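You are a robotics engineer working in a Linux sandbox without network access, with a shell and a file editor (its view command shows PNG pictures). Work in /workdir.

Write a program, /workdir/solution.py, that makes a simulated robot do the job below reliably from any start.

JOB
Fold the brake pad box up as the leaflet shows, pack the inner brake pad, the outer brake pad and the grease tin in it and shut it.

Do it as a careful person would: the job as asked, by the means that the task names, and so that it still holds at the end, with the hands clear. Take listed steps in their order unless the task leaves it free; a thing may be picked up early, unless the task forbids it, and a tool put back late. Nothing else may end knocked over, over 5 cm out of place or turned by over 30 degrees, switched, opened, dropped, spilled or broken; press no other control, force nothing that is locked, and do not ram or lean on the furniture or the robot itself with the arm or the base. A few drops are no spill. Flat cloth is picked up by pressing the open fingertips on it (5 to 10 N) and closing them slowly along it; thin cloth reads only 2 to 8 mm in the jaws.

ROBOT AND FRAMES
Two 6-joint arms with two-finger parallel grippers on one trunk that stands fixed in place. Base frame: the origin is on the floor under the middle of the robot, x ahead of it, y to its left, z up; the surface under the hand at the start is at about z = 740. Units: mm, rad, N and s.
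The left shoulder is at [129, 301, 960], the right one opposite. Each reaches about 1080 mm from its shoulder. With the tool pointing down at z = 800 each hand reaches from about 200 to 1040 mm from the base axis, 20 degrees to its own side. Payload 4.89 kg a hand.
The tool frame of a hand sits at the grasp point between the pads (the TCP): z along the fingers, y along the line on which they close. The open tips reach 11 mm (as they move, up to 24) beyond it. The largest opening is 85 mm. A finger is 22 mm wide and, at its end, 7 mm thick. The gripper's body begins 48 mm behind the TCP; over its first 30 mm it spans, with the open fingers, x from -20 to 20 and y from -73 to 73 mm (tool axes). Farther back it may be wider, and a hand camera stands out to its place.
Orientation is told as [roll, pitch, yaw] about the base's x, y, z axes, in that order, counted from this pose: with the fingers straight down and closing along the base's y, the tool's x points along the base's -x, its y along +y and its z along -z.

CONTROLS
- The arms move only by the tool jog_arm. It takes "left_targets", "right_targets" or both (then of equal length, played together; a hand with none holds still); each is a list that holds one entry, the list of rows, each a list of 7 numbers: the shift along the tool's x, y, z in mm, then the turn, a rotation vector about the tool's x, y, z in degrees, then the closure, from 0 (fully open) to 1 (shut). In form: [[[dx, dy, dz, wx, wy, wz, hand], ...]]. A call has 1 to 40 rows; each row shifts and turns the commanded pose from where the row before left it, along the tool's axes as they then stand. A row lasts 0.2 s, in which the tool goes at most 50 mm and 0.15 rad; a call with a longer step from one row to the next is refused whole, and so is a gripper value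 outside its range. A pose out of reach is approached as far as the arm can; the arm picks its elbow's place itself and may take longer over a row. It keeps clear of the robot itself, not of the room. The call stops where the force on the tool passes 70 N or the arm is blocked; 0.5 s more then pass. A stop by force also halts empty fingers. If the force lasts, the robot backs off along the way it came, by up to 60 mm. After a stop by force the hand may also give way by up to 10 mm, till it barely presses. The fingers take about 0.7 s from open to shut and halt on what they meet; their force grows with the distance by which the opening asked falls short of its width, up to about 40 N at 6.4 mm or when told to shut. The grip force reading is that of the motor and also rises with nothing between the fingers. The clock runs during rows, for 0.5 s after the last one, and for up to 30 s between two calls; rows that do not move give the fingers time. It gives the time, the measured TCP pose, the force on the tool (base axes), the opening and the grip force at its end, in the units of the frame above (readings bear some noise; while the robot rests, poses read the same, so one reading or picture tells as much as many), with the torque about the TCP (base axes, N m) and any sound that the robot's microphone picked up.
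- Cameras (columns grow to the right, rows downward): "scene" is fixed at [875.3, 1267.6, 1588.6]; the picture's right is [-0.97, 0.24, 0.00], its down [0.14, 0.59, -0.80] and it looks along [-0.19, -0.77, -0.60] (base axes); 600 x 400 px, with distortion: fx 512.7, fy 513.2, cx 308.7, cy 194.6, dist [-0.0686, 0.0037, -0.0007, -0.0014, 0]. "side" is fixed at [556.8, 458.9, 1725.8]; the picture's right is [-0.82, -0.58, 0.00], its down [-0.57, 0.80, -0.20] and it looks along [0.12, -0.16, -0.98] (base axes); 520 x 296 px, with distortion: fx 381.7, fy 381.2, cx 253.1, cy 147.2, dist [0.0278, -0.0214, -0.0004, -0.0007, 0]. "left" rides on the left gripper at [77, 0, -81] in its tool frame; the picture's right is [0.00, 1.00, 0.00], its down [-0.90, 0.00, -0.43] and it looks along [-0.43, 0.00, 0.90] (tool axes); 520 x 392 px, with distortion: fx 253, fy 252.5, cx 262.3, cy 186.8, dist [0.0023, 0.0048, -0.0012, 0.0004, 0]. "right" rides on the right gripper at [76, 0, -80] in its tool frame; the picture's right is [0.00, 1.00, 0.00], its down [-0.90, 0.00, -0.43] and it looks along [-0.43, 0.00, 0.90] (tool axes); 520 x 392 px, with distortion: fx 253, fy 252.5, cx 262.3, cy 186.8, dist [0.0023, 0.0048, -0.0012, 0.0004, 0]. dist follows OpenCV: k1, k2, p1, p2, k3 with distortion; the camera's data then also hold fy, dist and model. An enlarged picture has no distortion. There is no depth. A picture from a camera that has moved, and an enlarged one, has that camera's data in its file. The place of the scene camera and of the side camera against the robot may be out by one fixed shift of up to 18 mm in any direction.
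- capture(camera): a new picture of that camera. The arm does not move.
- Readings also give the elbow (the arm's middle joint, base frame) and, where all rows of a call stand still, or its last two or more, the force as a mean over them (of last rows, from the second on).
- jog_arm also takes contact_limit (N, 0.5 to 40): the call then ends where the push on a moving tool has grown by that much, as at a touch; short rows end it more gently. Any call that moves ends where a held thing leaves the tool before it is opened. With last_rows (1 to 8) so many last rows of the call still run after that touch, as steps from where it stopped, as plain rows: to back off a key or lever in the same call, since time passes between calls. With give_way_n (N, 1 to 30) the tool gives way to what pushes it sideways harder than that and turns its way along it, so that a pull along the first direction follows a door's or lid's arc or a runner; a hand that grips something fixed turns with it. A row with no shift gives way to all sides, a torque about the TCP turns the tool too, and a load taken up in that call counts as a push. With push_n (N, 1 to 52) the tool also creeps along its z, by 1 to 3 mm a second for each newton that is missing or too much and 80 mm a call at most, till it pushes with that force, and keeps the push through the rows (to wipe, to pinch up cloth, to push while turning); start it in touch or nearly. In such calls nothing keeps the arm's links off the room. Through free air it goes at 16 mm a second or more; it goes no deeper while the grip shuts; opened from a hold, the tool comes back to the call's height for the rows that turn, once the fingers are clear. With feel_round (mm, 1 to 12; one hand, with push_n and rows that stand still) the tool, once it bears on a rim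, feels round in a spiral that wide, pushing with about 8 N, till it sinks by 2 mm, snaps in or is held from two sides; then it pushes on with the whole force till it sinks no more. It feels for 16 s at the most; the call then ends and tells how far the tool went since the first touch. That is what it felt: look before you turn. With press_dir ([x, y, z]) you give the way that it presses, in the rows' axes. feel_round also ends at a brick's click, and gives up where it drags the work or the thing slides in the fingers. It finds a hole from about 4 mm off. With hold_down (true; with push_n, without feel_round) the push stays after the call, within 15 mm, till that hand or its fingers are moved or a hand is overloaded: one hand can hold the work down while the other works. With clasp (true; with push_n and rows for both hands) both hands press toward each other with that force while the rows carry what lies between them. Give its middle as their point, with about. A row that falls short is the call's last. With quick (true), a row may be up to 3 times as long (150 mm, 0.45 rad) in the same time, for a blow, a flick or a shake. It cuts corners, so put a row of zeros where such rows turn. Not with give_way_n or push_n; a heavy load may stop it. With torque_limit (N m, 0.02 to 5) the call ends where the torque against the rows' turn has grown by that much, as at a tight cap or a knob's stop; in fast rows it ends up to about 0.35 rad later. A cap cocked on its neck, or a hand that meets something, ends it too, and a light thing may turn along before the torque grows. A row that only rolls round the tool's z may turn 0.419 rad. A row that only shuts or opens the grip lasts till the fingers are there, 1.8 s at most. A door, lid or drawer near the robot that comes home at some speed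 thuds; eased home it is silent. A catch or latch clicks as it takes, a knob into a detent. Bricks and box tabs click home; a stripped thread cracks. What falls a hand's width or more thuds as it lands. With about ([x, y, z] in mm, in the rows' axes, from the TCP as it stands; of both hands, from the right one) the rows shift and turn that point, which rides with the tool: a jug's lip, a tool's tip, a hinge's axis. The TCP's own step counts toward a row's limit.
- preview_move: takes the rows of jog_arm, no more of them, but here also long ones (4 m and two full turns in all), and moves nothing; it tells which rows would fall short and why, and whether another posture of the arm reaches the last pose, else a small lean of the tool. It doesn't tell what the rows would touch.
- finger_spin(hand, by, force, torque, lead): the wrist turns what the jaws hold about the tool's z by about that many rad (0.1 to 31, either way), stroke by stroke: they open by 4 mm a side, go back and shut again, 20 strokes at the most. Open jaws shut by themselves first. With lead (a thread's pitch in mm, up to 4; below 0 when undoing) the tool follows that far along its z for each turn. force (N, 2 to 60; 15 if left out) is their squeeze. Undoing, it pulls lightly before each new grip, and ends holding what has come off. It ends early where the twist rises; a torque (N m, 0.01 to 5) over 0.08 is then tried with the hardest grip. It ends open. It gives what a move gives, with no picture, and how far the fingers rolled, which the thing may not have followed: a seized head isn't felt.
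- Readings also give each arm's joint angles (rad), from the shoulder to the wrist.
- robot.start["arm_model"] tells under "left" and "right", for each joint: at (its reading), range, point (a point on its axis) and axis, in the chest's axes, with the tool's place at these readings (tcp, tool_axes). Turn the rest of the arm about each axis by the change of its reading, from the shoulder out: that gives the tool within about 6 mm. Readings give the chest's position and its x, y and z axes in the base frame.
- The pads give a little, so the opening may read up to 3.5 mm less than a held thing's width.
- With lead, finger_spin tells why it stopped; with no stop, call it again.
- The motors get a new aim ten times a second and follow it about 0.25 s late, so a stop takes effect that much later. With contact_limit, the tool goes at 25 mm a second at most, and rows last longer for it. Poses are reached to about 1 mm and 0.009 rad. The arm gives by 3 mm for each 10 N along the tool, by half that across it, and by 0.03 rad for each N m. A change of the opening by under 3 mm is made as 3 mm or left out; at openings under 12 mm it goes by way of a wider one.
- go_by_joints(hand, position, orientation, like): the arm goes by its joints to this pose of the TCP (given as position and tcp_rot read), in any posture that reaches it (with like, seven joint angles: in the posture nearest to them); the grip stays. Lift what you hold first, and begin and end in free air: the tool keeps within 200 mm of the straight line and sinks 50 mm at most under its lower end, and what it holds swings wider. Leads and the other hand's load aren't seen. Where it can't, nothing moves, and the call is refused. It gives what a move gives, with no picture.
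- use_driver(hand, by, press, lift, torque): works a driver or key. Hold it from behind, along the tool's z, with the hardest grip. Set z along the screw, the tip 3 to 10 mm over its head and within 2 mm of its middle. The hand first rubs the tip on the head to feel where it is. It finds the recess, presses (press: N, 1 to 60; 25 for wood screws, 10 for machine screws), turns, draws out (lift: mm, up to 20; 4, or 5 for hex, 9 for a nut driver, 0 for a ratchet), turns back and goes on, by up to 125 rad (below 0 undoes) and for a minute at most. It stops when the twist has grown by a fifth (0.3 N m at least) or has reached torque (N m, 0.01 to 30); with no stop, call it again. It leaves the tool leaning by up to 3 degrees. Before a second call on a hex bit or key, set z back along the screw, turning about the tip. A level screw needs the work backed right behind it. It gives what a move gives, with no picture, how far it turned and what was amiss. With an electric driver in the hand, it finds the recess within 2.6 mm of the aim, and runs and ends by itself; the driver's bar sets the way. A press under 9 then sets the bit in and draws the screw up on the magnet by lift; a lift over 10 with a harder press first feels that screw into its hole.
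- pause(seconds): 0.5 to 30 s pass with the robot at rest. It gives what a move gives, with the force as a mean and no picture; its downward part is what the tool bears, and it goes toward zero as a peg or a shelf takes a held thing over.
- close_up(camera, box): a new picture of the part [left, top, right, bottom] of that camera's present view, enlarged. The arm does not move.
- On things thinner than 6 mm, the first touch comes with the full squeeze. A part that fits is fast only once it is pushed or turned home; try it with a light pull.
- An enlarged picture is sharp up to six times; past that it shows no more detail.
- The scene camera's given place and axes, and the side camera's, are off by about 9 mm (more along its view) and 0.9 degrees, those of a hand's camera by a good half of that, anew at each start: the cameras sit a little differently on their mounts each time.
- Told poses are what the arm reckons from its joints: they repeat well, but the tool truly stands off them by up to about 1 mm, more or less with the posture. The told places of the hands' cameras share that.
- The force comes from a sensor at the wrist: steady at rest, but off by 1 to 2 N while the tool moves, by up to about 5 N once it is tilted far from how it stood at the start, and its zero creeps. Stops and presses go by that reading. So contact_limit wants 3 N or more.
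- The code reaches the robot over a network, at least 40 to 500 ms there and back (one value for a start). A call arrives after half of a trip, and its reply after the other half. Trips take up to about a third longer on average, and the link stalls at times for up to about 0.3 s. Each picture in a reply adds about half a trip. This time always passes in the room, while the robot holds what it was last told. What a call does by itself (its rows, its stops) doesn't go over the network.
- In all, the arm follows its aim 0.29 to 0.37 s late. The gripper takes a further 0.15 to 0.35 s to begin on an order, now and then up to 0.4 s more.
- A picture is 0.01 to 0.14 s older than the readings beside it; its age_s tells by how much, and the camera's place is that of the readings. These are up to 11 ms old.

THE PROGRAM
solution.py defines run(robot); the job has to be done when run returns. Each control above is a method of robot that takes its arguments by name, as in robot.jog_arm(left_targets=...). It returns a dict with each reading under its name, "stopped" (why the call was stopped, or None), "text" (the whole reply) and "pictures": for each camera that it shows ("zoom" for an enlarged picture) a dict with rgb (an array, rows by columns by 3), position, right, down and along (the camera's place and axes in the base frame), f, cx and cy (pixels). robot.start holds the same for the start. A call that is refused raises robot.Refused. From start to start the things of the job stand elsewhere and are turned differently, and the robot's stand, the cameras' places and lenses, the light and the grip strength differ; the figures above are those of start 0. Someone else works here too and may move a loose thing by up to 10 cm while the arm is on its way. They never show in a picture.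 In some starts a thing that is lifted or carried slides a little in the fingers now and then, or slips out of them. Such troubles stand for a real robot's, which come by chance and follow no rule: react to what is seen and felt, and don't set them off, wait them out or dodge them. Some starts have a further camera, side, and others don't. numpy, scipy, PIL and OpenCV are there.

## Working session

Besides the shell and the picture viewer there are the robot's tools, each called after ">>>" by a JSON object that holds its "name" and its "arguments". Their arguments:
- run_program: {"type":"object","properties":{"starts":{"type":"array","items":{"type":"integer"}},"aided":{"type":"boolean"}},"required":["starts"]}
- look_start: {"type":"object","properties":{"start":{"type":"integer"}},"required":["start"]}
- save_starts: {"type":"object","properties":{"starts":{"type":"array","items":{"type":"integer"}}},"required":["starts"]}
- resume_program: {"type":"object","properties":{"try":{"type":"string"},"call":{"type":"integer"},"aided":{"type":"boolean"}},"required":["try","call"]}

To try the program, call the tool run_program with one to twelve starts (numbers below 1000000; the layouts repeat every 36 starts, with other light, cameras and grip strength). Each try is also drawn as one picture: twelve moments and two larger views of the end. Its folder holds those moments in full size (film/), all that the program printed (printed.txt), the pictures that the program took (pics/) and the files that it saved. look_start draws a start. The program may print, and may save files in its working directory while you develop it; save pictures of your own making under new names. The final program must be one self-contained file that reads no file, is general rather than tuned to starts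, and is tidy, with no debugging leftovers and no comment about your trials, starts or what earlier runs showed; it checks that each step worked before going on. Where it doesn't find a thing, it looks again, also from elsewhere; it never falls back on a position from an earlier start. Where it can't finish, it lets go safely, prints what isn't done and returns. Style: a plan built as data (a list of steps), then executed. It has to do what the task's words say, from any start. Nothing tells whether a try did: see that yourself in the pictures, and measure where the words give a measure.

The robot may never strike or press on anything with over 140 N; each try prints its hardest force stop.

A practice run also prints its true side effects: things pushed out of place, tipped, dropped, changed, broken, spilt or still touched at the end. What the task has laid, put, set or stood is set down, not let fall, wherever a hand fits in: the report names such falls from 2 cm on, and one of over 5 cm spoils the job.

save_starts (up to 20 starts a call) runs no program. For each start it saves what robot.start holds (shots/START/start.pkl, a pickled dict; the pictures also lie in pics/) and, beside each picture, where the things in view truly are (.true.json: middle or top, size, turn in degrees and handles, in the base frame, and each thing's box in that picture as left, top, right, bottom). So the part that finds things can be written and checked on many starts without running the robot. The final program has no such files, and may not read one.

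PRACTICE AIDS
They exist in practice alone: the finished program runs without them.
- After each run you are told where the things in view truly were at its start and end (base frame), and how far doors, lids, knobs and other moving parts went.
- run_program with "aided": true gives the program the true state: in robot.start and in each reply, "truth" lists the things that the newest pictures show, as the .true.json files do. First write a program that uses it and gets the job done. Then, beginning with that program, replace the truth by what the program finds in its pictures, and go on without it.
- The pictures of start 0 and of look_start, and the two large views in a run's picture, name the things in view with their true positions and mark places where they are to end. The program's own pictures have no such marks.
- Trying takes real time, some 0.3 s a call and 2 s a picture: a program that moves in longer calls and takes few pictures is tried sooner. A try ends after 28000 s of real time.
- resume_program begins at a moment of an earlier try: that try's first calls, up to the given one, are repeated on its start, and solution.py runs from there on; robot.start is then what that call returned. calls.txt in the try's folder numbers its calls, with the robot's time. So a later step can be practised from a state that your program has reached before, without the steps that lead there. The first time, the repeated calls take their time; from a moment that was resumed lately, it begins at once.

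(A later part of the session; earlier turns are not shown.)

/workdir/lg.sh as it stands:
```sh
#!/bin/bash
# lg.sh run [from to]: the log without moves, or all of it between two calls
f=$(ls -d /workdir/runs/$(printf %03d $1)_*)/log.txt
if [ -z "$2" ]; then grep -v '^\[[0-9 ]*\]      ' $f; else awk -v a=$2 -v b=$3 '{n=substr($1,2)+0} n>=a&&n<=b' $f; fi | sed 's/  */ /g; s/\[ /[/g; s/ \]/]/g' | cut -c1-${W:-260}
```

```bash
cd /workdir; sed -n 1,330p src/g_job.py
```

```text
# ---------------------------------------------------------------- the job

OVERVIEWS = [{'left': (vec(x, left, 1090), tool(-X, -X, lean)), 'right': (vec(x, right, 1090), tool(-X, -X, lean))}
             for x, left, right, lean in ((480, 350, -150, 0), (560, 520, 100, 10), (560, 100, -320, 10))]
OVERDRAW = 1.2


class Job:
    def __init__(self, robot):
        self.robot, self.arms, self.room = robot, Arms(robot), Room()
        self.cameras = {name: Camera(5, .5) if name in HANDS else Camera(12, .9) for name in robot.start['pictures']}
        self.pressing, self.held = set(), {}
        self.creased, self.named, self.packed, self.done = [], set(), [], []

    # ------------------------------------------------------------ getting about

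    def route(self, hand, pose):
        """A free way to the pose, or None; the other hand makes way if it has nothing to do."""
        arms, other = self.arms, OTHER[hand]

        def leg(start, goal):
            return plan_route(self.room, hand, start, goal, arms.posture(other).balls[0], self.held.get(hand))

        def plan():
            direct = leg(arms.aim[hand], pose)
            if direct or hand in self.held:
                return direct
            legs = leg(arms.aim[hand], REST[hand]), leg(REST[hand], pose)
            return legs[0] + legs[1] if all(legs) else None
        arms.aim[hand] = arms.pose(hand)
        near = between(Posture(hand, *stack([pose])).balls, arms.posture(other).balls)[0] < 15
        poses = None if near and self.is_idle(other) else plan()
        if poses is None and self.is_idle(other):
            self.part(other)
            poses = plan()
        return poses

    def follow(self, hand, poses):
        if poses is None:
            raise Trouble(f'the {hand} arm has no free way')
        if hand not in self.held:
            self.arms.closure[hand] = 1.
        self.arms.play({hand: poses})

    def travel(self, hand, pose):
        self.follow(hand, self.route(hand, pose))

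    def part(self, hand):
        """Send a hand to its rest; where the arms bar each other's way, they first edge apart."""
        arms, room = self.arms, self.room
        for mover in 3 * (hand, OTHER[hand]):
            if self.is_idle(hand) and self.is_idle(mover):
                arms.aim[mover], other = arms.pose(mover), arms.posture(OTHER[mover]).balls[0]
                poses = (plan_route(room, mover, arms.aim[mover], REST[mover], other)
                         or side_step(room, mover, arms.aim[mover], other))
                if poses:
                    self.follow(mover, poses)

    def is_idle(self, hand):
        return hand not in self.pressing and hand not in self.held and not self.is_resting(hand)

    def is_resting(self, hand):
        return np.linalg.norm(self.arms.pose(hand)[0] - REST[hand][0]) < 20

    def rest(self, hand):
        if not self.is_resting(hand):
            self.travel(hand, REST[hand])

    def approach(self, hand, pose, above=45, width=0):
        """Come down on a pose from above, stopping at any touch on the way."""
        self.travel(hand, (pose[0] + above * Z, pose[1]))
        self.arms.open(hand, width)
        self.arms.true_up(hand)
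        self.arms.go(hand, (*pose, 8), limit=6)

    def press_on(self, hand, pose, force):
        """Set a hand's fingertips down at the pose and bear on what is there."""
        self.approach(hand, (pose[0] + 6 * Z, pose[1]), above=50)
        self.pressing.add(hand)
        self.arms.nudge(hand, -8 * Z, 4)
        self.arms.settle(hand, -force * Z, Z)
        if self.arms.push(hand)[2] > -force / 2 or abs(self.arms.pose(hand)[0][2] - pose[0][2]) > 6:
            raise Trouble(f'the {hand} hand came down at the wrong height')

    def lift_off(self, hand):
        if -self.arms.push(hand)[2] > 12:
            self.arms.settle(hand, -4 * Z, rounds=1)
        self.arms.go(hand, *[(self.arms.aim[hand][0] + up * Z, self.arms.aim[hand][1], step)
                             for up, step in ((8, 4), (60, 20))])
        self.pressing.discard(hand)

    def slide(self, contacts, places, force):
        """Draw something through the places with fingertips that bear on it."""
        def tips(place):
            return {hand: resting_on(place.to_base(spot), R) for hand, (spot, R) in contacts.items()}
        for hand in HANDS:
            if hand not in contacts:
                self.rest(hand)
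        for hand, pose in tips(places[0]).items():
            self.press_on(hand, pose, force)
        for i in range(0, len(places) - 1, 2):
            start, end = tips(places[i]), tips(places[min(i + 2, len(places) - 1)])
            rows = int(max(np.linalg.norm(end[hand][0] - start[hand][0]) for hand in contacts) / 6) + 1
            self.arms.play({hand: [(self.arms.aim[hand][0] + (end[hand][0] - start[hand][0]) * (k + 1) / rows, R)
                                   for k in range(rows)] for hand, (_, R) in contacts.items()})
            for hand in contacts:
                if np.hypot(*self.arms.push(hand)[:2]) > force + 4:
                    raise Trouble('the slide met something')
                self.arms.settle(hand, -force * Z, Z, rounds=1)
        for hand in contacts:
            self.lift_off(hand)

    # ------------------------------------------------------------ looking

    def capture(self, camera):
        picture = self.robot.capture(camera=camera)['pictures'][camera]
        return View(picture, self.cameras[camera], [self.arms.posture(hand).balls[0] for hand in HANDS])

    def go_look(self, hands, points, distance, cost=None, others=None):
        """Take one of these hands to where it sees the points well; gives that hand."""
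        middle, ways = points.mean(0), []
        for hand in hands:
            def price(eyes, Rs):
                return angle_to(Rs, self.arms.pose(hand)[1]) / 20 + (cost(eyes, Rs) if cost else slant(eyes - middle, Z) / 2)
            idle = len(hands) > 1 and self.is_idle(OTHER[hand])
            other = Posture(OTHER[hand], *stack([REST[OTHER[hand]]])) if idle else self.arms.posture(OTHER[hand])
            balls = other.balls if others is None else np.concatenate([other.balls, others])
            ways += [(*way, hand) for way in viewpoints(self.room, hand, points, balls, distance, price)]
        for _, pose, hand in sorted(ways, key=lambda way: -way[0]):
            if len(hands) > 1 and self.is_idle(OTHER[hand]):
                self.rest(OTHER[hand])
            poses = self.route(hand, pose)
            if poses:
                self.follow(hand, poses)
                return hand
        raise Trouble('no hand can get a view')

    def box_points(self):
        return self.room.card()[1::7]

    def see_box(self, view, guesses=(), unsure=()):
        """Update the box's place and the unsure creases from a view; gives how far it has moved."""
        room = self.room
        found = sight_box(view, room.box, [room.angles, *guesses], self.creased, unsure)
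        if found.share < .6:
            raise Trouble("the box isn't seen where it should be")
        moved = np.linalg.norm(found.place.to_base(RIMS['floor']) - room.box.to_base(RIMS['floor']), axis=-1).max()
        room.box = found.place
        room.angles.update({name: found.angles[name] for name in unsure})
        return moved

    def look_at_box(self, hands=HANDS, guesses=(), unsure=()):
        """Find the box with a hand's camera, from other sides and from farther off if need be."""
        eyes_before = []
        for distance in (340, 400, 480):
            def cost(eyes, Rs):
                return abs(slant(eyes - self.room.box.origin, Z) - 22 * bool(unsure)) / 2 + sum(
                    np.maximum(200 - np.linalg.norm(eyes - eye, axis=1), 0) / 5 for eye in eyes_before)
            view = self.capture(self.go_look(hands, self.box_points(), distance, cost))
            try:
                return self.see_box(view, guesses, unsure)
            except Trouble:
                eyes_before.append(view.position)
        raise Trouble("the box isn't found")

    def survey(self):
        """Find the blank, the table, the leaflet and the three things."""
        for poses in [{}] + OVERVIEWS:
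            for hand, pose in poses.items():
                self.travel(hand, pose)
            if self.take_in({name: self.capture(name) for name in self.cameras}):
                return
        raise Trouble("the blank, the table, the leaflet and the parts aren't all seen")

    def take_in(self, views):
        room, near = self.room, [views[hand] for hand in HANDS]
        fixed = [view for name, view in views.items() if name not in HANDS]
        rough, score = max((find_blank([view]) for view in views.values()), key=lambda match: match[1])
        box = max((sight_box(view, rough, [FLAT]) for view in near), key=lambda sighting: sighting.share)
        if score < .6 or box.share < .6:
            return False
        for view in fixed:
            view.camera.error = np.zeros(6)
            apparent = sight_box(view, box.place, [FLAT]).place
            view.camera.error[:3] = (box.place.origin - apparent.origin) @ view.told_axes
            fit_outline([view] + near, box.place, FLAT, cameras=[view.camera])
        table, table_score = find_table([views['scene']] + near, box.place)
        leaflet, leaflet_score = find_leaflet(views['scene'], table)
        if table_score < .3 or leaflet_score < .1:
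            return False
        room.box, room.table, room.leaflet = box.place, table, leaflet
        for solid, names in ((PAD, (INNER, OUTER)), (TIN, (GREASE,))):
            places = []
            for view in [views['scene']] + list(views.values()):
                for place in self.spot(view, solid, table.origin, 500):
                    if all(np.linalg.norm(place.origin - known.origin) > 42 for known in places):
                        places.append(place)
            room.things.update(zip(names, places))
        return len(room.things) == len(SOLIDS)

    def spot(self, view, solid, middle, half):
        """Places on the table or in the box at which the view shows such a thing, but for packed ones."""
        room = self.room
        ignored = [room.leaflet.to_base(LEAFLET_CORNERS)]
        berths = [room.box.to_base(BERTHS[name][0]) for name in self.packed]
        return [place for place in spot_things(view, solid, middle * (1, 1, 0) + TABLE_Z * Z, half, ignored)
                if room.from_table_edge(place.origin) > 10
                and all(np.linalg.norm(place.origin - berth) > 25 for berth in berths)]

    def look_at_thing(self, name):
        """Find a thing exactly, near where it was or else wherever a camera shows one."""
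        room, solid = self.room, SOLIDS[name]

        def leads():
            yield room.things[name].origin, 220
            if solid is PAD and name not in self.named:
                yield room.things[name].origin, 220
            yield room.things[name].origin, 380
            for camera in self.cameras.keys() - set(HANDS):
                for hand in HANDS:
                    self.rest(hand)
                for place in self.spot(self.capture(camera), solid, room.table.origin, 500):
                    yield place.origin, 260
            for x in (0, -280, 280):
                yield room.table.to_base(x * X), 450
        for middle, distance in leads():
            around = middle + raised([distance * .3 * heading(t)[:2] for t in range(0, 360, 45)], 0)
            hand = self.go_look(HANDS, around, distance)
            view = self.capture(hand)
            places = self.spot(view, solid, middle, int(.8 * distance))
            for place in sorted(places, key=lambda place: np.linalg.norm(place.origin - middle)):
                in_box = (abs(room.box.to_local(place.origin)[:2]) < (91, 74)).all()
                place, score = sight_thing(view, solid, Place(place.origin + in_box * CARD * Z, place.yaw))
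                if score > .55 and (solid is TIN or self.name_pad(hand, view, place) == name):
                    room.things[name] = place
                    return
        raise Trouble(f"the {name} isn't found")

    def name_pad(self, hand, view, place):
        """Read a pad's label in a close-up and note its place under that name."""
        uv = view.project(np.concatenate(placed(PAD, place)))
        box = np.clip([*(uv.min(0) - 6), *(uv.max(0) + 6)], 0, np.tile(view.seen.shape[::-1], 2))
        zoom = self.robot.close_up(camera=hand, box=[int(k) for k in box])['pictures']['zoom']
        name, lead = read_label(View(zoom, self.cameras[hand], []), place)
        things, other = self.room.things, OUTER if name == INNER else INNER
        if lead < .04 or name in self.packed:
            return None
        if other in things and not self.named and (np.linalg.norm(things[other].origin - place.origin)
                                                   < np.linalg.norm(things[name].origin - place.origin)):
            things[other] = things[name]
        things[name], self.named = place, {INNER, OUTER}
        return name

    def calibrate(self):
        """Learn how the hands' cameras sit, from views of the flat blank from several sides."""
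        room, views = self.room, []
        for hand in HANDS:
            self.rest(OTHER[hand])
            before = []

            def cost(eyes, Rs):
                return slant(eyes - room.box.origin, Z) / 4 - np.min([
                    np.minimum(angle_to(Rs, R), 150) / 4 + np.minimum(np.linalg.norm(eyes - eye, axis=1), 250) / 12
                    for eye, R in before] or [0], axis=0)
            for _ in range(3):
                views.append(self.capture(self.go_look([hand], self.box_points(), 340, cost)))
                before.append((views[-1].position, self.arms.pose(hand)[1]))
        self.see_box(views[-1])
        cameras = [self.cameras[hand] for hand in HANDS]
        found = fit_outline(views, room.box, FLAT, cameras=cameras, reaches=(18, 12, 5, 3))
        if found.share < .85:
            for camera in cameras:
                camera.error = np.zeros(6)
            raise Trouble("the views of the blank don't agree")
        for camera in cameras:
            camera.known = True
        room.box = found.place

    # ------------------------------------------------------------ making room

    def choosers(self):
        """The ways to do each of the steps that are still to come."""
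        angles, choosers = dict(self.room.angles), [Shutter()]
        for step in PLAN:
            if step.fold and step.name not in self.done:
                choosers.append(Chooser(step.fold, angles))
                angles.update(step.leaves)
        return choosers

    def make_room(self):
        """Slide the box to where both hands reach all that is left to do, and clear the table around it."""
        room, choosers, slides = self.room, self.choosers(), 0
        for _ in range(14):
            goal = work_place(room, choosers, 2 + 2 * slides)
            slid, turned = way_of_box(room.box, goal)
            card = card_points(room.angles)
            swept = np.concatenate([place.to_base(card[card[:, 2] < 25][::2]) for place in slid + turned])
            fingers = goal.to_base(footing(choosers))
            shift, turn = np.linalg.norm(goal.origin - room.box.origin), abs(wrap(goal.yaw - room.box.yaw))
            in_way = [name for name, thing in room.things.items()
                      if nearest(thing_balls(name, thing), fingers) < 43
                      or nearest(thing_balls(name, thing), swept) < (35 if shift or turn else 20)]
            if in_way:
                name = max(in_way, key=lambda name: best_grasp(room, name, room.things[name]))
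                self.clear_away(name, np.concatenate([points + radius * heading(t) for t in range(0, 360, 60)
                                                      for points, radius in ((swept[::2], 25), (fingers, 34))]))
            elif shift or turn:
                self.slide_box(*((slid[:8], False) if shift > 30 or not turn else (turned, True)))
                slides += shift < 175
            else:
                return
        raise Trouble("the box doesn't get to its place")

    def slide_box(self, places, turning):
        """The fingers creep on the card as they draw it, so they go farther than the box is to."""
        room, start, end = self.room, places[0], places[-1]
        beyond = start.moved(*(OVERDRAW * (end.origin - start.origin))[:2], OVERDRAW * (end.yaw - start.yaw))
        drawn = way_of_box(start, beyond)[turning]
        self.slide(box_presses(room, drawn, turning, CARD + THING_HEIGHT * (GREASE in self.packed)), drawn, 15)
        room.box = end
        self.look_at_box()

    def clear_away(self, name, keep_off):
        """Set a thing down off these points, unless it turns out to lie elsewhere."""
        was = self.room.things[name].origin
        self.look_at_thing(name)
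        if np.linalg.norm(self.room.things[name].origin - was) < 30:
            self.draw_near(name)
```

```bash
cd /workdir; sed -n 331,700p src/g_job.py; cat src/z_dev.py
```

```text
            hand, grasp, pose = clearing(self.room, name, keep_off)
            self.pick_up(name, hand, grasp)
            self.set_down(hand, pose)

    def draw_near(self, name):
        """Slide a thing that can't be grasped where it lies."""
        for _ in range(4):
            if best_grasp(self.room, name, self.room.things[name]) > 4:
                return
            contacts, places = thing_slide(self.room, name)
            self.slide(contacts, places, 9 if SOLIDS[name] is PAD else 6)
            self.room.things[name] = places[-1]
            self.look_at_thing(name)
        raise Trouble(f'the {name} stays out of reach')

    # ------------------------------------------------------------ folding

    def perform(self, hand, actions, shift=0):
        """Carry out a fold's actions while the other hand holds the box.

        shift is how far from its seen place the card was felt to be; it is given back.
        """
        arms, box = self.arms, self.room.box
        give = arms.posture(hand).compliance()

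        def path(moves):
            return [(box.to_base(tip) + shift + give @ box.axes @ push, box.axes @ R, step) for tip, R, step, push in moves]
        for kind, group in itertools.groupby(actions, type):
            action, *more = group
            if kind is Move:
                arms.go(hand, *path([action] + more))
            elif kind is Sweep:
                arms.go(hand, *path(action.moves), limit=12)
            elif kind is Lift:
                shift = self.lift_edge(hand, action)
            elif kind is Dwell:
                arms.wait(action.seconds)
            elif kind is Brace:
                arms.settle(OTHER[hand], box.axes @ action.push)
            elif kind is Feel:
                along = None if action.along is None else box.axes @ action.along
                shift = shift + arms.settle(hand, box.axes @ action.push, along)
                if np.linalg.norm(shift) > 10:
                    raise Trouble("the finger doesn't meet the card where it should")
            elif kind is Press:
                arms.settle(hand, box.axes @ action.push, Z)
                arms.wait(action.seconds)
                if not action.low < box.to_local(arms.pose(hand)[0])[2] < action.high:
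                    raise Trouble("the fold doesn't go home")
        return shift

    def lift_edge(self, hand, lift):
        """Gives how far from its seen place the edge was felt."""
        arms, box = self.arms, self.room.box
        out, touch = box.axes @ lift.out, box.to_base(moves_of(lift.moves)[-1].tip)
        for _ in range(4):
            shift = self.perform(hand, lift.moves)
            felt = (arms.pose(hand)[0] - touch) @ out * out
            self.perform(hand, lift.rise, shift)
            if -arms.push(hand) @ out > lift.hold:
                self.perform(hand, lift.rest, shift)
                return felt
            arms.nudge(hand, 22 * out, 8)
        raise Trouble('the edge keeps slipping off the finger')

    def choose(self, chooser):
        """The best way to do a step here; the box is moved first if there is no good one."""
        room = self.room
        if min(chooser.best(room, room.box)[0], on_table(room, room.box, [chooser])) < 4:
            self.make_room()
        way = chooser.best(room, room.box)
        if way[0] < 0:
            raise Trouble('the hands have no room for this step')
        return way[1:]

    def crease(self, step):
        room = self.room
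        hand, actions, hold = self.choose(Chooser(step.fold, room.angles))
        holder = OTHER[hand]
        self.press_on(holder, room.box.pose(hold), 15)
        if self.look_at_box([hand]) > 12:
            raise Trouble('the box has been moved')
        self.creased += [name for name in step.leaves if name not in self.creased]
        self.approach(hand, room.box.pose(actions[0][:2]))
        self.pressing.add(hand)
        self.perform(hand, actions[1:])
        self.pressing.discard(hand)
        before, room.angles = room.angles, {**room.angles, **step.leaves}
        self.rest(hand)
        self.lift_off(holder)
        self.look_at_box([holder], [before], step.wanted)

    # ------------------------------------------------------------ packing and shutting

    def pick_up(self, name, hand, grasp):
        arms = self.arms
        self.rest(OTHER[hand])
        self.approach(hand, grasp, width=GRASP_OPENING)
        arms.open(hand, 0)
        if not 40 < arms.opening(hand) < 50:
            arms.open(hand, GRASP_OPENING)
            raise Trouble(f"the {name} isn't in the jaws")
        self.held[hand] = name
        arms.nudge(hand, (CARRY_HEIGHT + 30 * (grasp[0][2] > TABLE_Z)) * Z, 8)

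    def check_grip(self, hand):
        if not 40 < self.arms.opening(hand) < 50:
            raise Trouble(f'the {self.held[hand]} has left the jaws')

    def let_down(self, hand, tip, R):
        """Lower what a hand holds till it stands with its foot at the tip's height, and let go."""
        arms = self.arms
        arms.true_up(hand)
        self.check_grip(hand)
        arms.probe(hand, tip - 2 * Z, R, 5)
        if arms.pose(hand)[0][2] > tip[2] + 13:
            raise Trouble(f'the {self.held[hand]} meets something on its way down')
        self.check_grip(hand)
        arms.open(hand, arms.opening(hand) + 7)
        self.room.things[self.held.pop(hand)] = Place(tip + Z, bearing(R[:, 0]))
        arms.nudge(hand, 70 * Z, 12)

    def set_down(self, hand, pose):
        self.travel(hand, (pose[0] + CARRY_HEIGHT * Z, pose[1]))
        self.let_down(hand, *pose)

    def pack(self, name):
        room, arms = self.room, self.arms
        self.look_at_thing(name)
        self.draw_near(name)
        way = packing(room, name, {hand: grasps(room, name, room.things[name], hand) for hand in HANDS})
        if way is None:
            raise Trouble(f'no hand reaches both the {name} and its place in the box')
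        hand, grasp, doorstep, berth = way
        self.pick_up(name, hand, grasp)
        self.travel(hand, room.box.pose(doorstep))
        stops = [doorstep[0] * (1, 1, 0) + 80 * Z, berth[0] + 80 * Z, berth[0]]
        crossing = Posture(hand, *room.box.pose(stack([(tip, berth[1]) for tip in stops]))).balls
        watcher = self.go_look([OTHER[hand]], self.box_points(), 340, others=crossing)
        if self.see_box(self.capture(watcher)) > 15:
            raise Trouble('the box has been moved')
        self.check_grip(hand)
        (tip, _), (low, R) = arms.pose(hand), room.box.pose(berth)
        arms.go(hand, *[(over * (1, 1, 0) + (TABLE_Z + CROSS_HEIGHT) * Z, R, step) for over, step in ((tip, 12), (low, 25))])
        self.let_down(hand, low - Z, R)
        arms.go(hand, (tip + 45 * Z, R, 25))
        place, score = sight_thing(self.capture(watcher), SOLIDS[name], Place(low, bearing(R[:, 0])))
        if score < .4:
            raise Trouble(f"the {name} isn't seen in its place in the box")
        del room.things[name]
        self.packed.append(name)

    def shut(self):
        room, arms = self.room, self.arms
        self.look_at_box()
        swinger, = self.choose(Shutter())
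        tucker = OTHER[swinger]
        self.rest(swinger)
        self.approach(tucker, room.box.pose(FLAP_WAIT[:2]))
        self.pressing.add(tucker)
        self.approach(swinger, room.box.pose(LID_WAIT[:2]), above=20)
        self.pressing.add(swinger)
        if self.see_box(self.capture(tucker)) > 10:
            raise Trouble('the box has been moved')

        def path(moves):
            return [room.box.pose(move[:3]) for move in moves]
        near = lid_finger(min(room.angles['back wall'], 48) - 8, 20, 30, 25)._replace(step=10)
        arms.go(tucker, *path(BACKSTOP))
        arms.go(swinger, *path([near] + LID_SWING), limit=10)
        arms.go(tucker, *path(FLAP_REACH))
        arms.play({swinger: [move[:2] for move in path(LID_TUCK)], tucker: [move[:2] for move in path(FLAP_TUCK)]}, 9)
        arms.go(tucker, *path([flap_finger(-130, 70)]))
        arms.go(swinger, *path(LID_PRESS))
        arms.wait(6)
        self.lift_off(swinger)
        self.pressing.clear()
        before, room.angles = room.angles, {**room.angles, **SHUT}
        self.look_at_box(guesses=[before], unsure=SHUT)

    # ------------------------------------------------------------ trouble

    def back_off(self):
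        """Take the load off both hands and draw them up out of the work."""
        arms = self.arms
        for hand in sorted(HANDS, key=lambda hand: np.linalg.norm(arms.push(hand))):
            tip, R = arms.pose(hand)
            if hand in self.held and not 40 < arms.opening(hand) < 50:
                self.room.things[self.held.pop(hand)] = Place(tip * (1, 1, 0) + TABLE_Z * Z, bearing(R[:, 0]))
            if tip[2] < TABLE_Z + 80:
                arms.go(hand, (tip, R, 4), (tip + (TABLE_Z + 85 - tip[2]) * Z, R, 12))
        self.pressing.clear()

    def let_go(self):
        """Get out of the work, and set down on the table what is held."""
        self.back_off()
        for hand, name in list(self.held.items()):
            pose = parking(self.room, name, hand, self.arms.pose(hand), self.room.card())[1]
            if pose is None:
                raise Trouble(f'there is no free place for the {name}')
            self.set_down(hand, pose)

    def recover(self, unsure):
        self.let_go()
        if self.room.table is not None:
            self.look_at_box(unsure=unsure)

    def leave(self):
        self.let_go()
        for hand in HANDS:
            self.rest(hand)


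# ---------------------------------------------------------------- the plan

Step = namedtuple('Step', 'name do wanted fold leaves', defaults=({}, None, {}))
SHUT = {'back wall': 88, 'lid': 92, 'flap': 85}


def folding(name, fold_, leaves, wanted):
    """A step that makes a fold, the angles that it should leave, and the ranges that count as done."""
    step = Step(name, lambda job: job.crease(step), wanted, fold_, leaves)
    return step


def side_up(s):
    side = SIDE_NAME[s]
    return folding(f'fold up the {side}side', side_fold(s),
                   {side + 'side': 95, side + 'front ear': -44, side + 'back ear': -44}, {side + 'side': (84, 112)})


def ears_in(s):
    side = SIDE_NAME[s]
    return folding(f'fold in the {side}ears', ear_fold(s), {side + 'side': 92, side + 'front ear': 87, side + 'back ear': 87},
                   {side + 'side': (82, 105), side + 'front ear': (65, 125), side + 'back ear': (65, 125)})


def wing_in(s):
    wing = SIDE_NAME[s] + 'wing'
    return folding(f"fold the lid's {wing}", wing_fold(s), {wing: 95}, {wing: (84, 115)})


def pack_step(name):
    return Step(f'pack the {name}', lambda job: job.pack(name))


PLAN = [
    Step('find the blank and the parts', Job.survey),
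    Step('slide the blank within reach', Job.make_room),
    Step("learn how the hands' cameras sit", Job.calibrate),
    side_up(-1), side_up(1), ears_in(-1), ears_in(1),
    folding('fold up the front wall and roll it over the ears', front_fold(),
            {'front wall': 90, 'wall top': 90, 'inner wall': 90}, {'front wall': (82, 100)}),
    wing_in(-1), wing_in(1),
    folding("fold the lid's flap", flap_fold(), {'flap': 57}, {'flap': (46, 80)}),
    folding('crease the lid', lid_lift(), {'lid': 24}, {'lid': (13, 45)}),
    folding('raise the back wall', back_fold(), {'back wall': 33, 'lid': 25}, {'back wall': (20, 70)}),
    pack_step(INNER), pack_step(OUTER), pack_step(GREASE),
    Step('shut the lid and tuck in its flap', Job.shut, {'back wall': (80, 100), 'lid': (83, 105)}),
]
ATTEMPTS = 5


def carry_out(job, step):
    """Try a step till it is seen to have worked; gives what went wrong last, or None."""
    for _ in range(ATTEMPTS):
        try:
            step.do(job)
            amiss = [name for name, (low, high) in step.wanted.items() if not low <= job.room.angles[name] <= high]
            if not amiss:
                return None
            reason = ', '.join(f'the {name} stands at {job.room.angles[name]:.0f} degrees' for name in amiss)
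        except (Trouble, job.robot.Refused) as trouble:
            reason = str(trouble)
            with contextlib.suppress(Trouble, job.robot.Refused):
                job.recover([name for name in step.leaves if name in job.creased])
        print(f'{step.name}: {reason}')
    return reason


def run(robot):
    job = Job(robot)
    for step in PLAN:
        if carry_out(job, step):
            print('Not done:', '; '.join(left.name for left in PLAN if left.name not in job.done))
            break
        job.done.append(step.name)
    else:
        print('The box is folded, packed and shut.')
    with contextlib.suppress(Trouble, robot.Refused):
        job.leave()


# ================================================================ DEV HOOK
import pickle as _pk, time as _time, traceback as _tb, base64 as _b64
np.set_printoptions(suppress=True, precision=1, linewidth=200)
_RESUME = None
_STOP = None
#@@
_N = {'left lid wing': 'left wing', 'right lid wing': 'right wing', 'lid flap': 'flap'}
class _Rob:
    def __init__(s, robot):
        s.r = robot; s.start = robot.start; s.Refused = robot.Refused; s.n = 0; s.t = robot.start['t']; s.truth = {}; s.f = open('log.txt', 'w'); s.caps = 0
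        s.note(robot.start)
    def log(s, *a): print(f'[{s.n} {s.t:.0f}]', *a, file=s.f, flush=True)
    def note(s, r):
        s.t = r.get('t', s.t); s.fresh = set()
        for t in r.get('truth') or []:
            k = t['name'].replace('brake pad box ', ''); k = _N.get(k, k); s.truth[k] = t; s.fresh.add(k)
        if r.get('stopped'): s.log('STOPPED', r['stopped'])
        for l in r.get('text', '').split('\n'):
            if 'sound' in l.lower() or 'heard' in l.lower(): s.log('SOUND', l)
    def __getattr__(s, name):
        def call(**kw):
            try: r = getattr(s.r, name)(**kw)
            except s.Refused as e: s.n += 1; s.log('REFUSED', e); raise
            s.n += 1; s.note(r); return r
        return call
def _pl(p): return None if p is None else (p.origin.tolist(), float(p.yaw))
def _lp(p): return None if p is None else Place(np.array(p[0]), p[1])
def _state(j):
    r = j.room
    return dict(box=_pl(r.box), table=_pl(r.table), leaflet=_pl(r.leaflet), angles={k: float(v) for k, v in r.angles.items()}, things={k: _pl(v) for k, v in r.things.items()},
                cams={k: (c.error.tolist(), None if c.table_colour is None else c.table_colour.tolist()) for k, c in j.cameras.items()}, creased=list(j.creased), named=list(j.named), packed=list(j.packed), done=list(j.done),
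                aim={h: (j.arms.aim[h][0].tolist(), j.arms.aim[h][1].tolist()) for h in HANDS}, closure={h: float(v) for h, v in j.arms.closure.items()}, zero={h: v.tolist() for h, v in j.arms.zero.items()}, n=j.robot.n)
def _load(j, d):
    r = j.room; r.box, r.table, r.leaflet = _lp(d['box']), _lp(d['table']), _lp(d['leaflet']); r.angles = d['angles']; r.things = {k: _lp(v) for k, v in d['things'].items()}
    j.cameras = {}
    for k, (e, c) in d['cams'].items():
        j.cameras[k] = Camera(5, .5) if k in HANDS else Camera(12, .9); j.cameras[k].error = np.array(e); j.cameras[k].table_colour = None if c is None else np.array(c, np.float32)
    for h in HANDS: j.cameras[h].known = len(d['done']) > 2
    j.creased, j.named, j.packed, j.done = d['creased'], set(d['named']), d['packed'], d['done']
    j.arms.aim = {h: (np.array(a), np.array(b)) for h, (a, b) in d['aim'].items()}; j.arms.closure = d['closure']; j.arms.zero = {h: np.array(v) for h, v in d['zero'].items()}; j.robot.n = d['n']
def _truebox(R):
    t = R.truth.get('brake pad box')
    if not t: return None
    return Place(vec(*t['centre'][:2], 740), t['yaw'])
def _cmp(j):
    R, r = j.robot, j.room; t = _truebox(R); s = f'box {r.box.origin[:2]} {r.box.yaw:.1f}'
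    if t: s += f' err {t.to_local(r.box.origin)[:2]} {wrap(r.box.yaw - t.yaw):.1f}'
    return s + ' | ' + ' '.join(f"{''.join(w[0] for w in k.split()) if ' ' in k else k}={r.angles[k]:.0f}" + (f"/{R.truth[k]['now']:.0f}" + '?' * (k not in R.fresh) if k in R.truth else '') for k in PANELS
                                if k in j.creased or abs(R.truth.get(k, {}).get('now', 0)) > 3)
def _wrap(cls, name, after=None, before=None):
    old = getattr(cls, name)
    def new(self, *a, **k):
        if before: before(self, *a, **k)
        out = old(self, *a, **k)
        if after: after(self, out, *a, **k)
        return out
    setattr(cls, name, new)
def _cap(j, view, camera):
    R = j.robot; R.caps += 1; p = dict(view.picture); p['rgb'] = cv2.imencode('.png', p['rgb'])[1].tobytes()
    _pk.dump(dict(picture=p, camera=camera, state=_state(j), balls=[j.arms.posture(h).balls[0] for h in HANDS], truth={k: R.truth[k] for k in R.truth}, fresh=R.fresh, poses={h: j.arms.pose(h) for h in HANDS}), open(f'cap{R.n:03d}.pkl', 'wb'))
_wrap(Job, 'capture', _cap)
_wrap(Job, 'see_box', lambda j, out, *a, **k: j.robot.log(f'see share {_LAST[0].share:.2f} moved {out:.1f}', _cmp(j)))
def _thing(j, out, name):
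    p, t = j.room.things[name], j.robot.truth.get(name)
    j.robot.log('thing', name, p.origin, round(p.yaw, 1), *(['err', p.origin[:2] - t['centre'][:2], round((p.yaw - t['yaw'] + 90) % 180 - 90, 1)] if t else []))
_wrap(Job, 'look_at_thing', _thing)
_wrap(Job, 'slide', None, lambda j, c, places, f: j.robot.log('slide', list(c), f, places[0].origin[:2], round(places[0].yaw), '->', places[-1].origin[:2], round(places[-1].yaw)))
_JOB = [None]; _LAST = [None]
def _play(a, out, paths, limit=None):
    j = _JOB[0]; b = j.room.box
    for h in paths:
        tip = a.pose(h)[0]
        if b is not None and tip[2] < 830: j.robot.log('    ', h, len(paths[h]), 'tip', b.to_local(tip), 'aim', b.to_local(a.aim[h][0]), 'push', a.push(h) @ b.axes, 'other', a.push(OTHER[h]) @ b.axes, f'w {a.opening(h):.0f}')
_wrap(Arms, 'play', _play)
def _logged(name, show):
    old = globals()[name]
    def new(*a, **k):
        t0 = _time.process_time(); out = old(*a, **k); show(out, _time.process_time() - t0, *a); return out
    globals()[name] = new
def _sb(out, dt, *a): _LAST[0] = out; (out.share < .8 or dt > 4) and _JOB[0].robot.log(f'  sight_box share {out.share:.2f} cpu {dt:.1f}')
_logged('sight_box', _sb)
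_logged('sight_thing', lambda out, dt, v, s, p: _JOB[0].robot.log(f'  sight_thing {out[0].origin} {out[0].yaw:.1f} score {out[1]:.2f} from {p.origin} {p.yaw:.1f}'))
_logged('read_label', lambda out, dt, *a: _JOB[0].robot.log('  label', out))
_logged('work_place', lambda out, dt, *a: _JOB[0].robot.log('  work_place', out, f'cpu {dt:.1f}'))
_init = Trouble.__init__
def _tr(self, *a):
    _init(self, *a); _JOB[0] and _JOB[0].robot.log('TROUBLE', *a, [f.name for f in _tb.extract_stack()[-7:-1] if f.name != 'new'])
Trouble.__init__ = _tr
_jobinit = Job.__init__
def _ji(self, robot):
    _jobinit(self, robot); _JOB[0] = self
    if _RESUME: _load(self, _RESUME)
Job.__init__ = _ji
_carry = carry_out
class _Stop(Exception): pass
def carry_out(job, step):
    if step.name in job.done:
        job.done.remove(step.name); job.done.sort(key=[s.name for s in PLAN].index); return None
    i = [s.name for s in PLAN].index(step.name); R = job.robot
    if _STOP is not None and i > _STOP: raise _Stop
    _pk.dump(_state(job), open(f'state{i:02d}.pkl', 'wb')); R.log('=====', i, step.name)
    out = _carry(job, step)
    if i == 0 and job.room.table: R.log('table', job.room.table, 'leaflet', job.room.leaflet, job.room.things, _cmp(job))
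    if i == 2: R.log('cams', {h: job.cameras[h].error for h in HANDS}, _cmp(job))
    return out
_run = run
def run(robot):
    R = _Rob(robot)
    try: _run(R)
    except _Stop: pass
    except Exception: R.log(_tb.format_exc()); print(_tb.format_exc()[-900:])
    R.log('END cpu', round(_time.process_time()))
```

```bash
cd /workdir; ls runs/057_start4 runs/057_start4/film; cat runs/057_start4/printed.txt | cut -c1-300; ./lg.sh 57 490 600
```

```text
runs/057_start4:
calls.txt
cap499.pkl
cap507.pkl
film
film.png
log.txt
pics
printed.txt
solution.py

runs/057_start4/film:
00_1160s.png
01_1221s.png
02_1313s.png
03_1317s.png
04_1319s.png
05_1322s.png
06_1327s.png
07_1329s.png
08_1331s.png
09_1334s.png
10_1339s.png
11_1341s.png
s0 [('back wall', 16.3), ('lid', 45.1), ('flap', 94.6), ('left wing', 90.1), ('right wing', 88.3)] [ 0.3 -2.3] ([152.0, 28.6], [-4.7, -5.8]) ([-87.7, 21.9], [2.3, 0.2])
s1 [('back wall', 49.9), ('lid', 21.9), ('flap', 82.3), ('left wing', 90.1), ('right wing', 88.4)] [ 0.3 -2.3] ([120.7, 58.6], [-2.7, 0.8]) ([-87.6, 21.9], [4.3, 0.2])
s2 [('back wall', 60.8), ('lid', 28.2), ('flap', 51.2), ('left wing', 90.1), ('right wing', 88.4)] [ 0.3 -2.3] ([105.3, 65.4], [-2.4, 0.7]) ([-87.5, 21.8], [4.0, 0.0])
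s3 [('back wall', 72.5), ('lid', 32.3), ('flap', 51.2), ('left wing', 90.1), ('right wing', 88.4)] [ 0.3 -2.3] ([88.2, 68.3], [-2.8, 0.1]) ([-87.5, 21.8], [3.5, 0.1])
s4 [('back wall', 86.2), ('lid', 32.9), ('flap', 51.2), ('left wing', 90.1), ('right wing', 88.4)] [ 0.3 -2.3] ([70.6, 67.3], [-2.3, -0.3]) ([-87.4, 21.8], [3.9, 0.0])
s5 [('back wall', 89.5), ('lid', 32.4), ('flap', 51.1), ('left wing', 90.1), ('right wing', 88.4)] [ 0.3 -2.3] ([57.5, 82.1], [-1.2, 1.1]) ([-87.4, 21.9], [3.5, 0.0])
s6 [('back wall', 90.6), ('lid', 38.9), ('flap', 51.1), ('left wing', 90.1), ('right wing', 88.4)] [ 0.3 -2.3] ([42.5, 89.7], [-1.9, 0.2]) ([-87.3, 21.9], [3.4, -0.1])
s7 [('back wall', 90.6), ('lid', 52.0), ('flap', 51.1), ('left wing', 90.1), ('right wing', 88.5)] [ 0.3 -2.3] ([29.6, 82.1], [-1.8, -0.9]) ([-87.2, 21.9], [3.0, -0.1])
s8 [('back wall', 90.6), ('lid', 63.4), ('flap', 51.0), ('left wing', 90.1), ('right wing', 88.5)] [ 0.3 -2.3] ([21.1, 72.1], [-2.6, -1.1]) ([-87.2, 21.9], [2.9, 0.1])
reach [('back wall', 90.6), ('lid', 63.5), ('flap', 51.0), ('left wing', 90.1), ('right wing', 88.5)] [ 0.3 -2.3] ([20.7, 71.9], [-1.3, -0.3]) ([-102.8, 64.4], [-0.1, -0.1])
t0 [('back wall', 90.6), ('lid', 64.1), ('flap', 51.0), ('left wing', 90.1), ('right wing', 88.5)] [ 0.3 -2.3] ([20.6, 71.2], [-0.8, -1.2]) ([-91.1, 60.5], [0.1, -0.6])
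Traceback (most recent call last):
  File "solution.py", line 2028, in run
    try: _run(R)
         ~~~~^^^
  File "solution.py", line 2051, in _run
    exp(Job(robot))
    ~~~^^^^^^^^^^^^
  File "solution.py", line 2046, in exp
    arms.play({swinger: [move[:2] for move in path(LID_TUCK[i:i+2])], tucker: [move[:2] for move in path(FLAP_TUCK[i:i+2])]}, 9); ang(j,f't{i}',swinger,tucker)
    ~~~~~~~~~^^^^^^^^^^^^^^^^^^^^^^^^^^^^^^^^^^^^^^^^^^^^^^^^^^^^^^^^^^^^^^^^^^^^^^^^^^^^^^^^^^^^^^^^^^^^^^^^^^^^^^^^^^^^^^^^^^^
  File "solution.py", line 1973, in new
    out = old(self, *a, **k)
  File "solution.py", line 1257, in play
    raise Trouble(self.reading['stopped'] or 'an arm fell short of its aim')
<run_path>.Trouble: stopped in row 2 (left hand): the force on the tool changed by as much as was asked; the commanded pose now lies on the row's line, as far along as the tool got

[499 1289] see share 0.97 moved 1.1 box [571.1 43.6] 350.6 err [-1. 0.5] -0.4 | fw=90/89 wt=57/89 iw=90/90 bw=24/31 lid=26/18 flap=48/48 ls=95/92? lfe=90 lbe=90/90 lw=92/90 rs=91/91 rfe=83 rbe=90/87 rw=89/88
[503 1300] right 6 tip [0.3 -129.3 61.] aim [0. -128.9 60.3] push [-0.2 -0.3 -0.7] other [-0.4 -0.7 -0.1] w 0
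[504 1304] left 14 tip [0.5 199.6 75.8] aim [-0. 200. 75.] push [0.3 0.5 -1.2] other [-0.2 -0.3 -0.6] w 0
[505 1305] left 3 tip [0.5 200. 76.] aim [-0. 200. 75.] push [0.5 0.7 -1.3] other [-0.1 -0.2 -0.4] w 0
[506 1307] left 3 tip [0.7 200.6 56.2] aim [-0. 200. 55.] push [-0.7 -0. -0.2] other [0. -0.3 -0.4] w 0
[507 1307] see share 0.87 moved 1.5 box [571. 42.3] 350.6 err [-0.8 -0.8] -0.4 | fw=90/89 wt=57/89 iw=90/90 bw=24/31 lid=26/18 flap=48/48 ls=95/92 lfe=90 lbe=90/90 lw=92/90 rs=91/91? rfe=83 rbe=90/87 rw=89/88
[508 1310] right 9 tip [0.1 -87.3 21.9] aim [0. -86.9 21.2] push [-0.1 0.7 -0.1] other [-0.3 0. 0.2] w 0
[509 1313] left 6 tip [1.7 152. 28.6] aim [-0. 150.3 25.5] push [-0.7 -4.7 -5.8] other [-0.3 2.3 0.2] w 0
[513 1317] left 12 tip [0.9 120.7 58.6] aim [-0. 119.8 58.7] push [0.3 -2.7 0.8] other [0.2 4.3 0.2] w 0
[517 1319] left 5 tip [1.2 105.3 65.4] aim [-0. 104.6 64.9] push [0.4 -2.4 0.7] other [-0.1 4. 0.] w 0
[521 1322] left 5 tip [1.4 88.2 68.3] aim [0. 87.8 67.5] push [-1.5 -2.8 0.1] other [0.2 3.5 0.1] w 0
[525 1324] left 5 tip [1.2 70.6 67.3] aim [-0. 70.3 66.9] push [-0.1 -2.3 -0.3] other [0.1 3.9 0.] w 0
[529 1326] left 5 tip [1.2 57.5 82.1] aim [0. 57.3 81.8] push [0.2 -1.2 1.1] other [-0.1 3.5 0.] w 0
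[533 1329] left 5 tip [0.9 42.5 89.7] aim [0. 42.5 88.9] push [0. -1.9 0.2] other [-0.1 3.4 -0.1] w 0
[537 1331] left 4 tip [1.3 29.6 82.1] aim [-0. 29.5 81.] push [-1.4 -1.8 -0.9] other [0. 3. -0.1] w 0
[541 1333] left 4 tip [1.5 21.1 72.1] aim [0. 21.1 70.9] push [-1.2 -2.6 -1.1] other [-0.1 2.9 0.1] w 0
[545 1337] right 11 tip [-0. -102.8 64.4] aim [0. -102.9 64.3] push [-0.3 -0.1 -0.1] other [-0.7 -1.3 -0.3] w 0
[549 1339] left 2 tip [1.3 20.6 71.2] aim [0. 20.5 69.9] push [-0.8 -0.8 -1.2] other [-0.1 0.1 -0.6] w 0
[549 1339] right 2 tip [0.7 -91.1 60.5] aim [-0. -90.9 60.3] push [-0.1 0.1 -0.6] other [-0.8 -0.8 -1.2] w 0
[553 1341] STOPPED stopped in row 2 (left hand): the force on the tool changed by as much as was asked; the commanded pose now lies on the row's line, as far along as the tool got
[553 1341] TROUBLE stopped in row 2 (left hand): the force on the tool changed by as much as was asked; the commanded pose now lies on the row's line, as far along as the tool got ['<module>', 'run', '_run', 'exp', 'play']
[553 1341] Traceback (most recent call last):
[553 1341] END cpu 2
```

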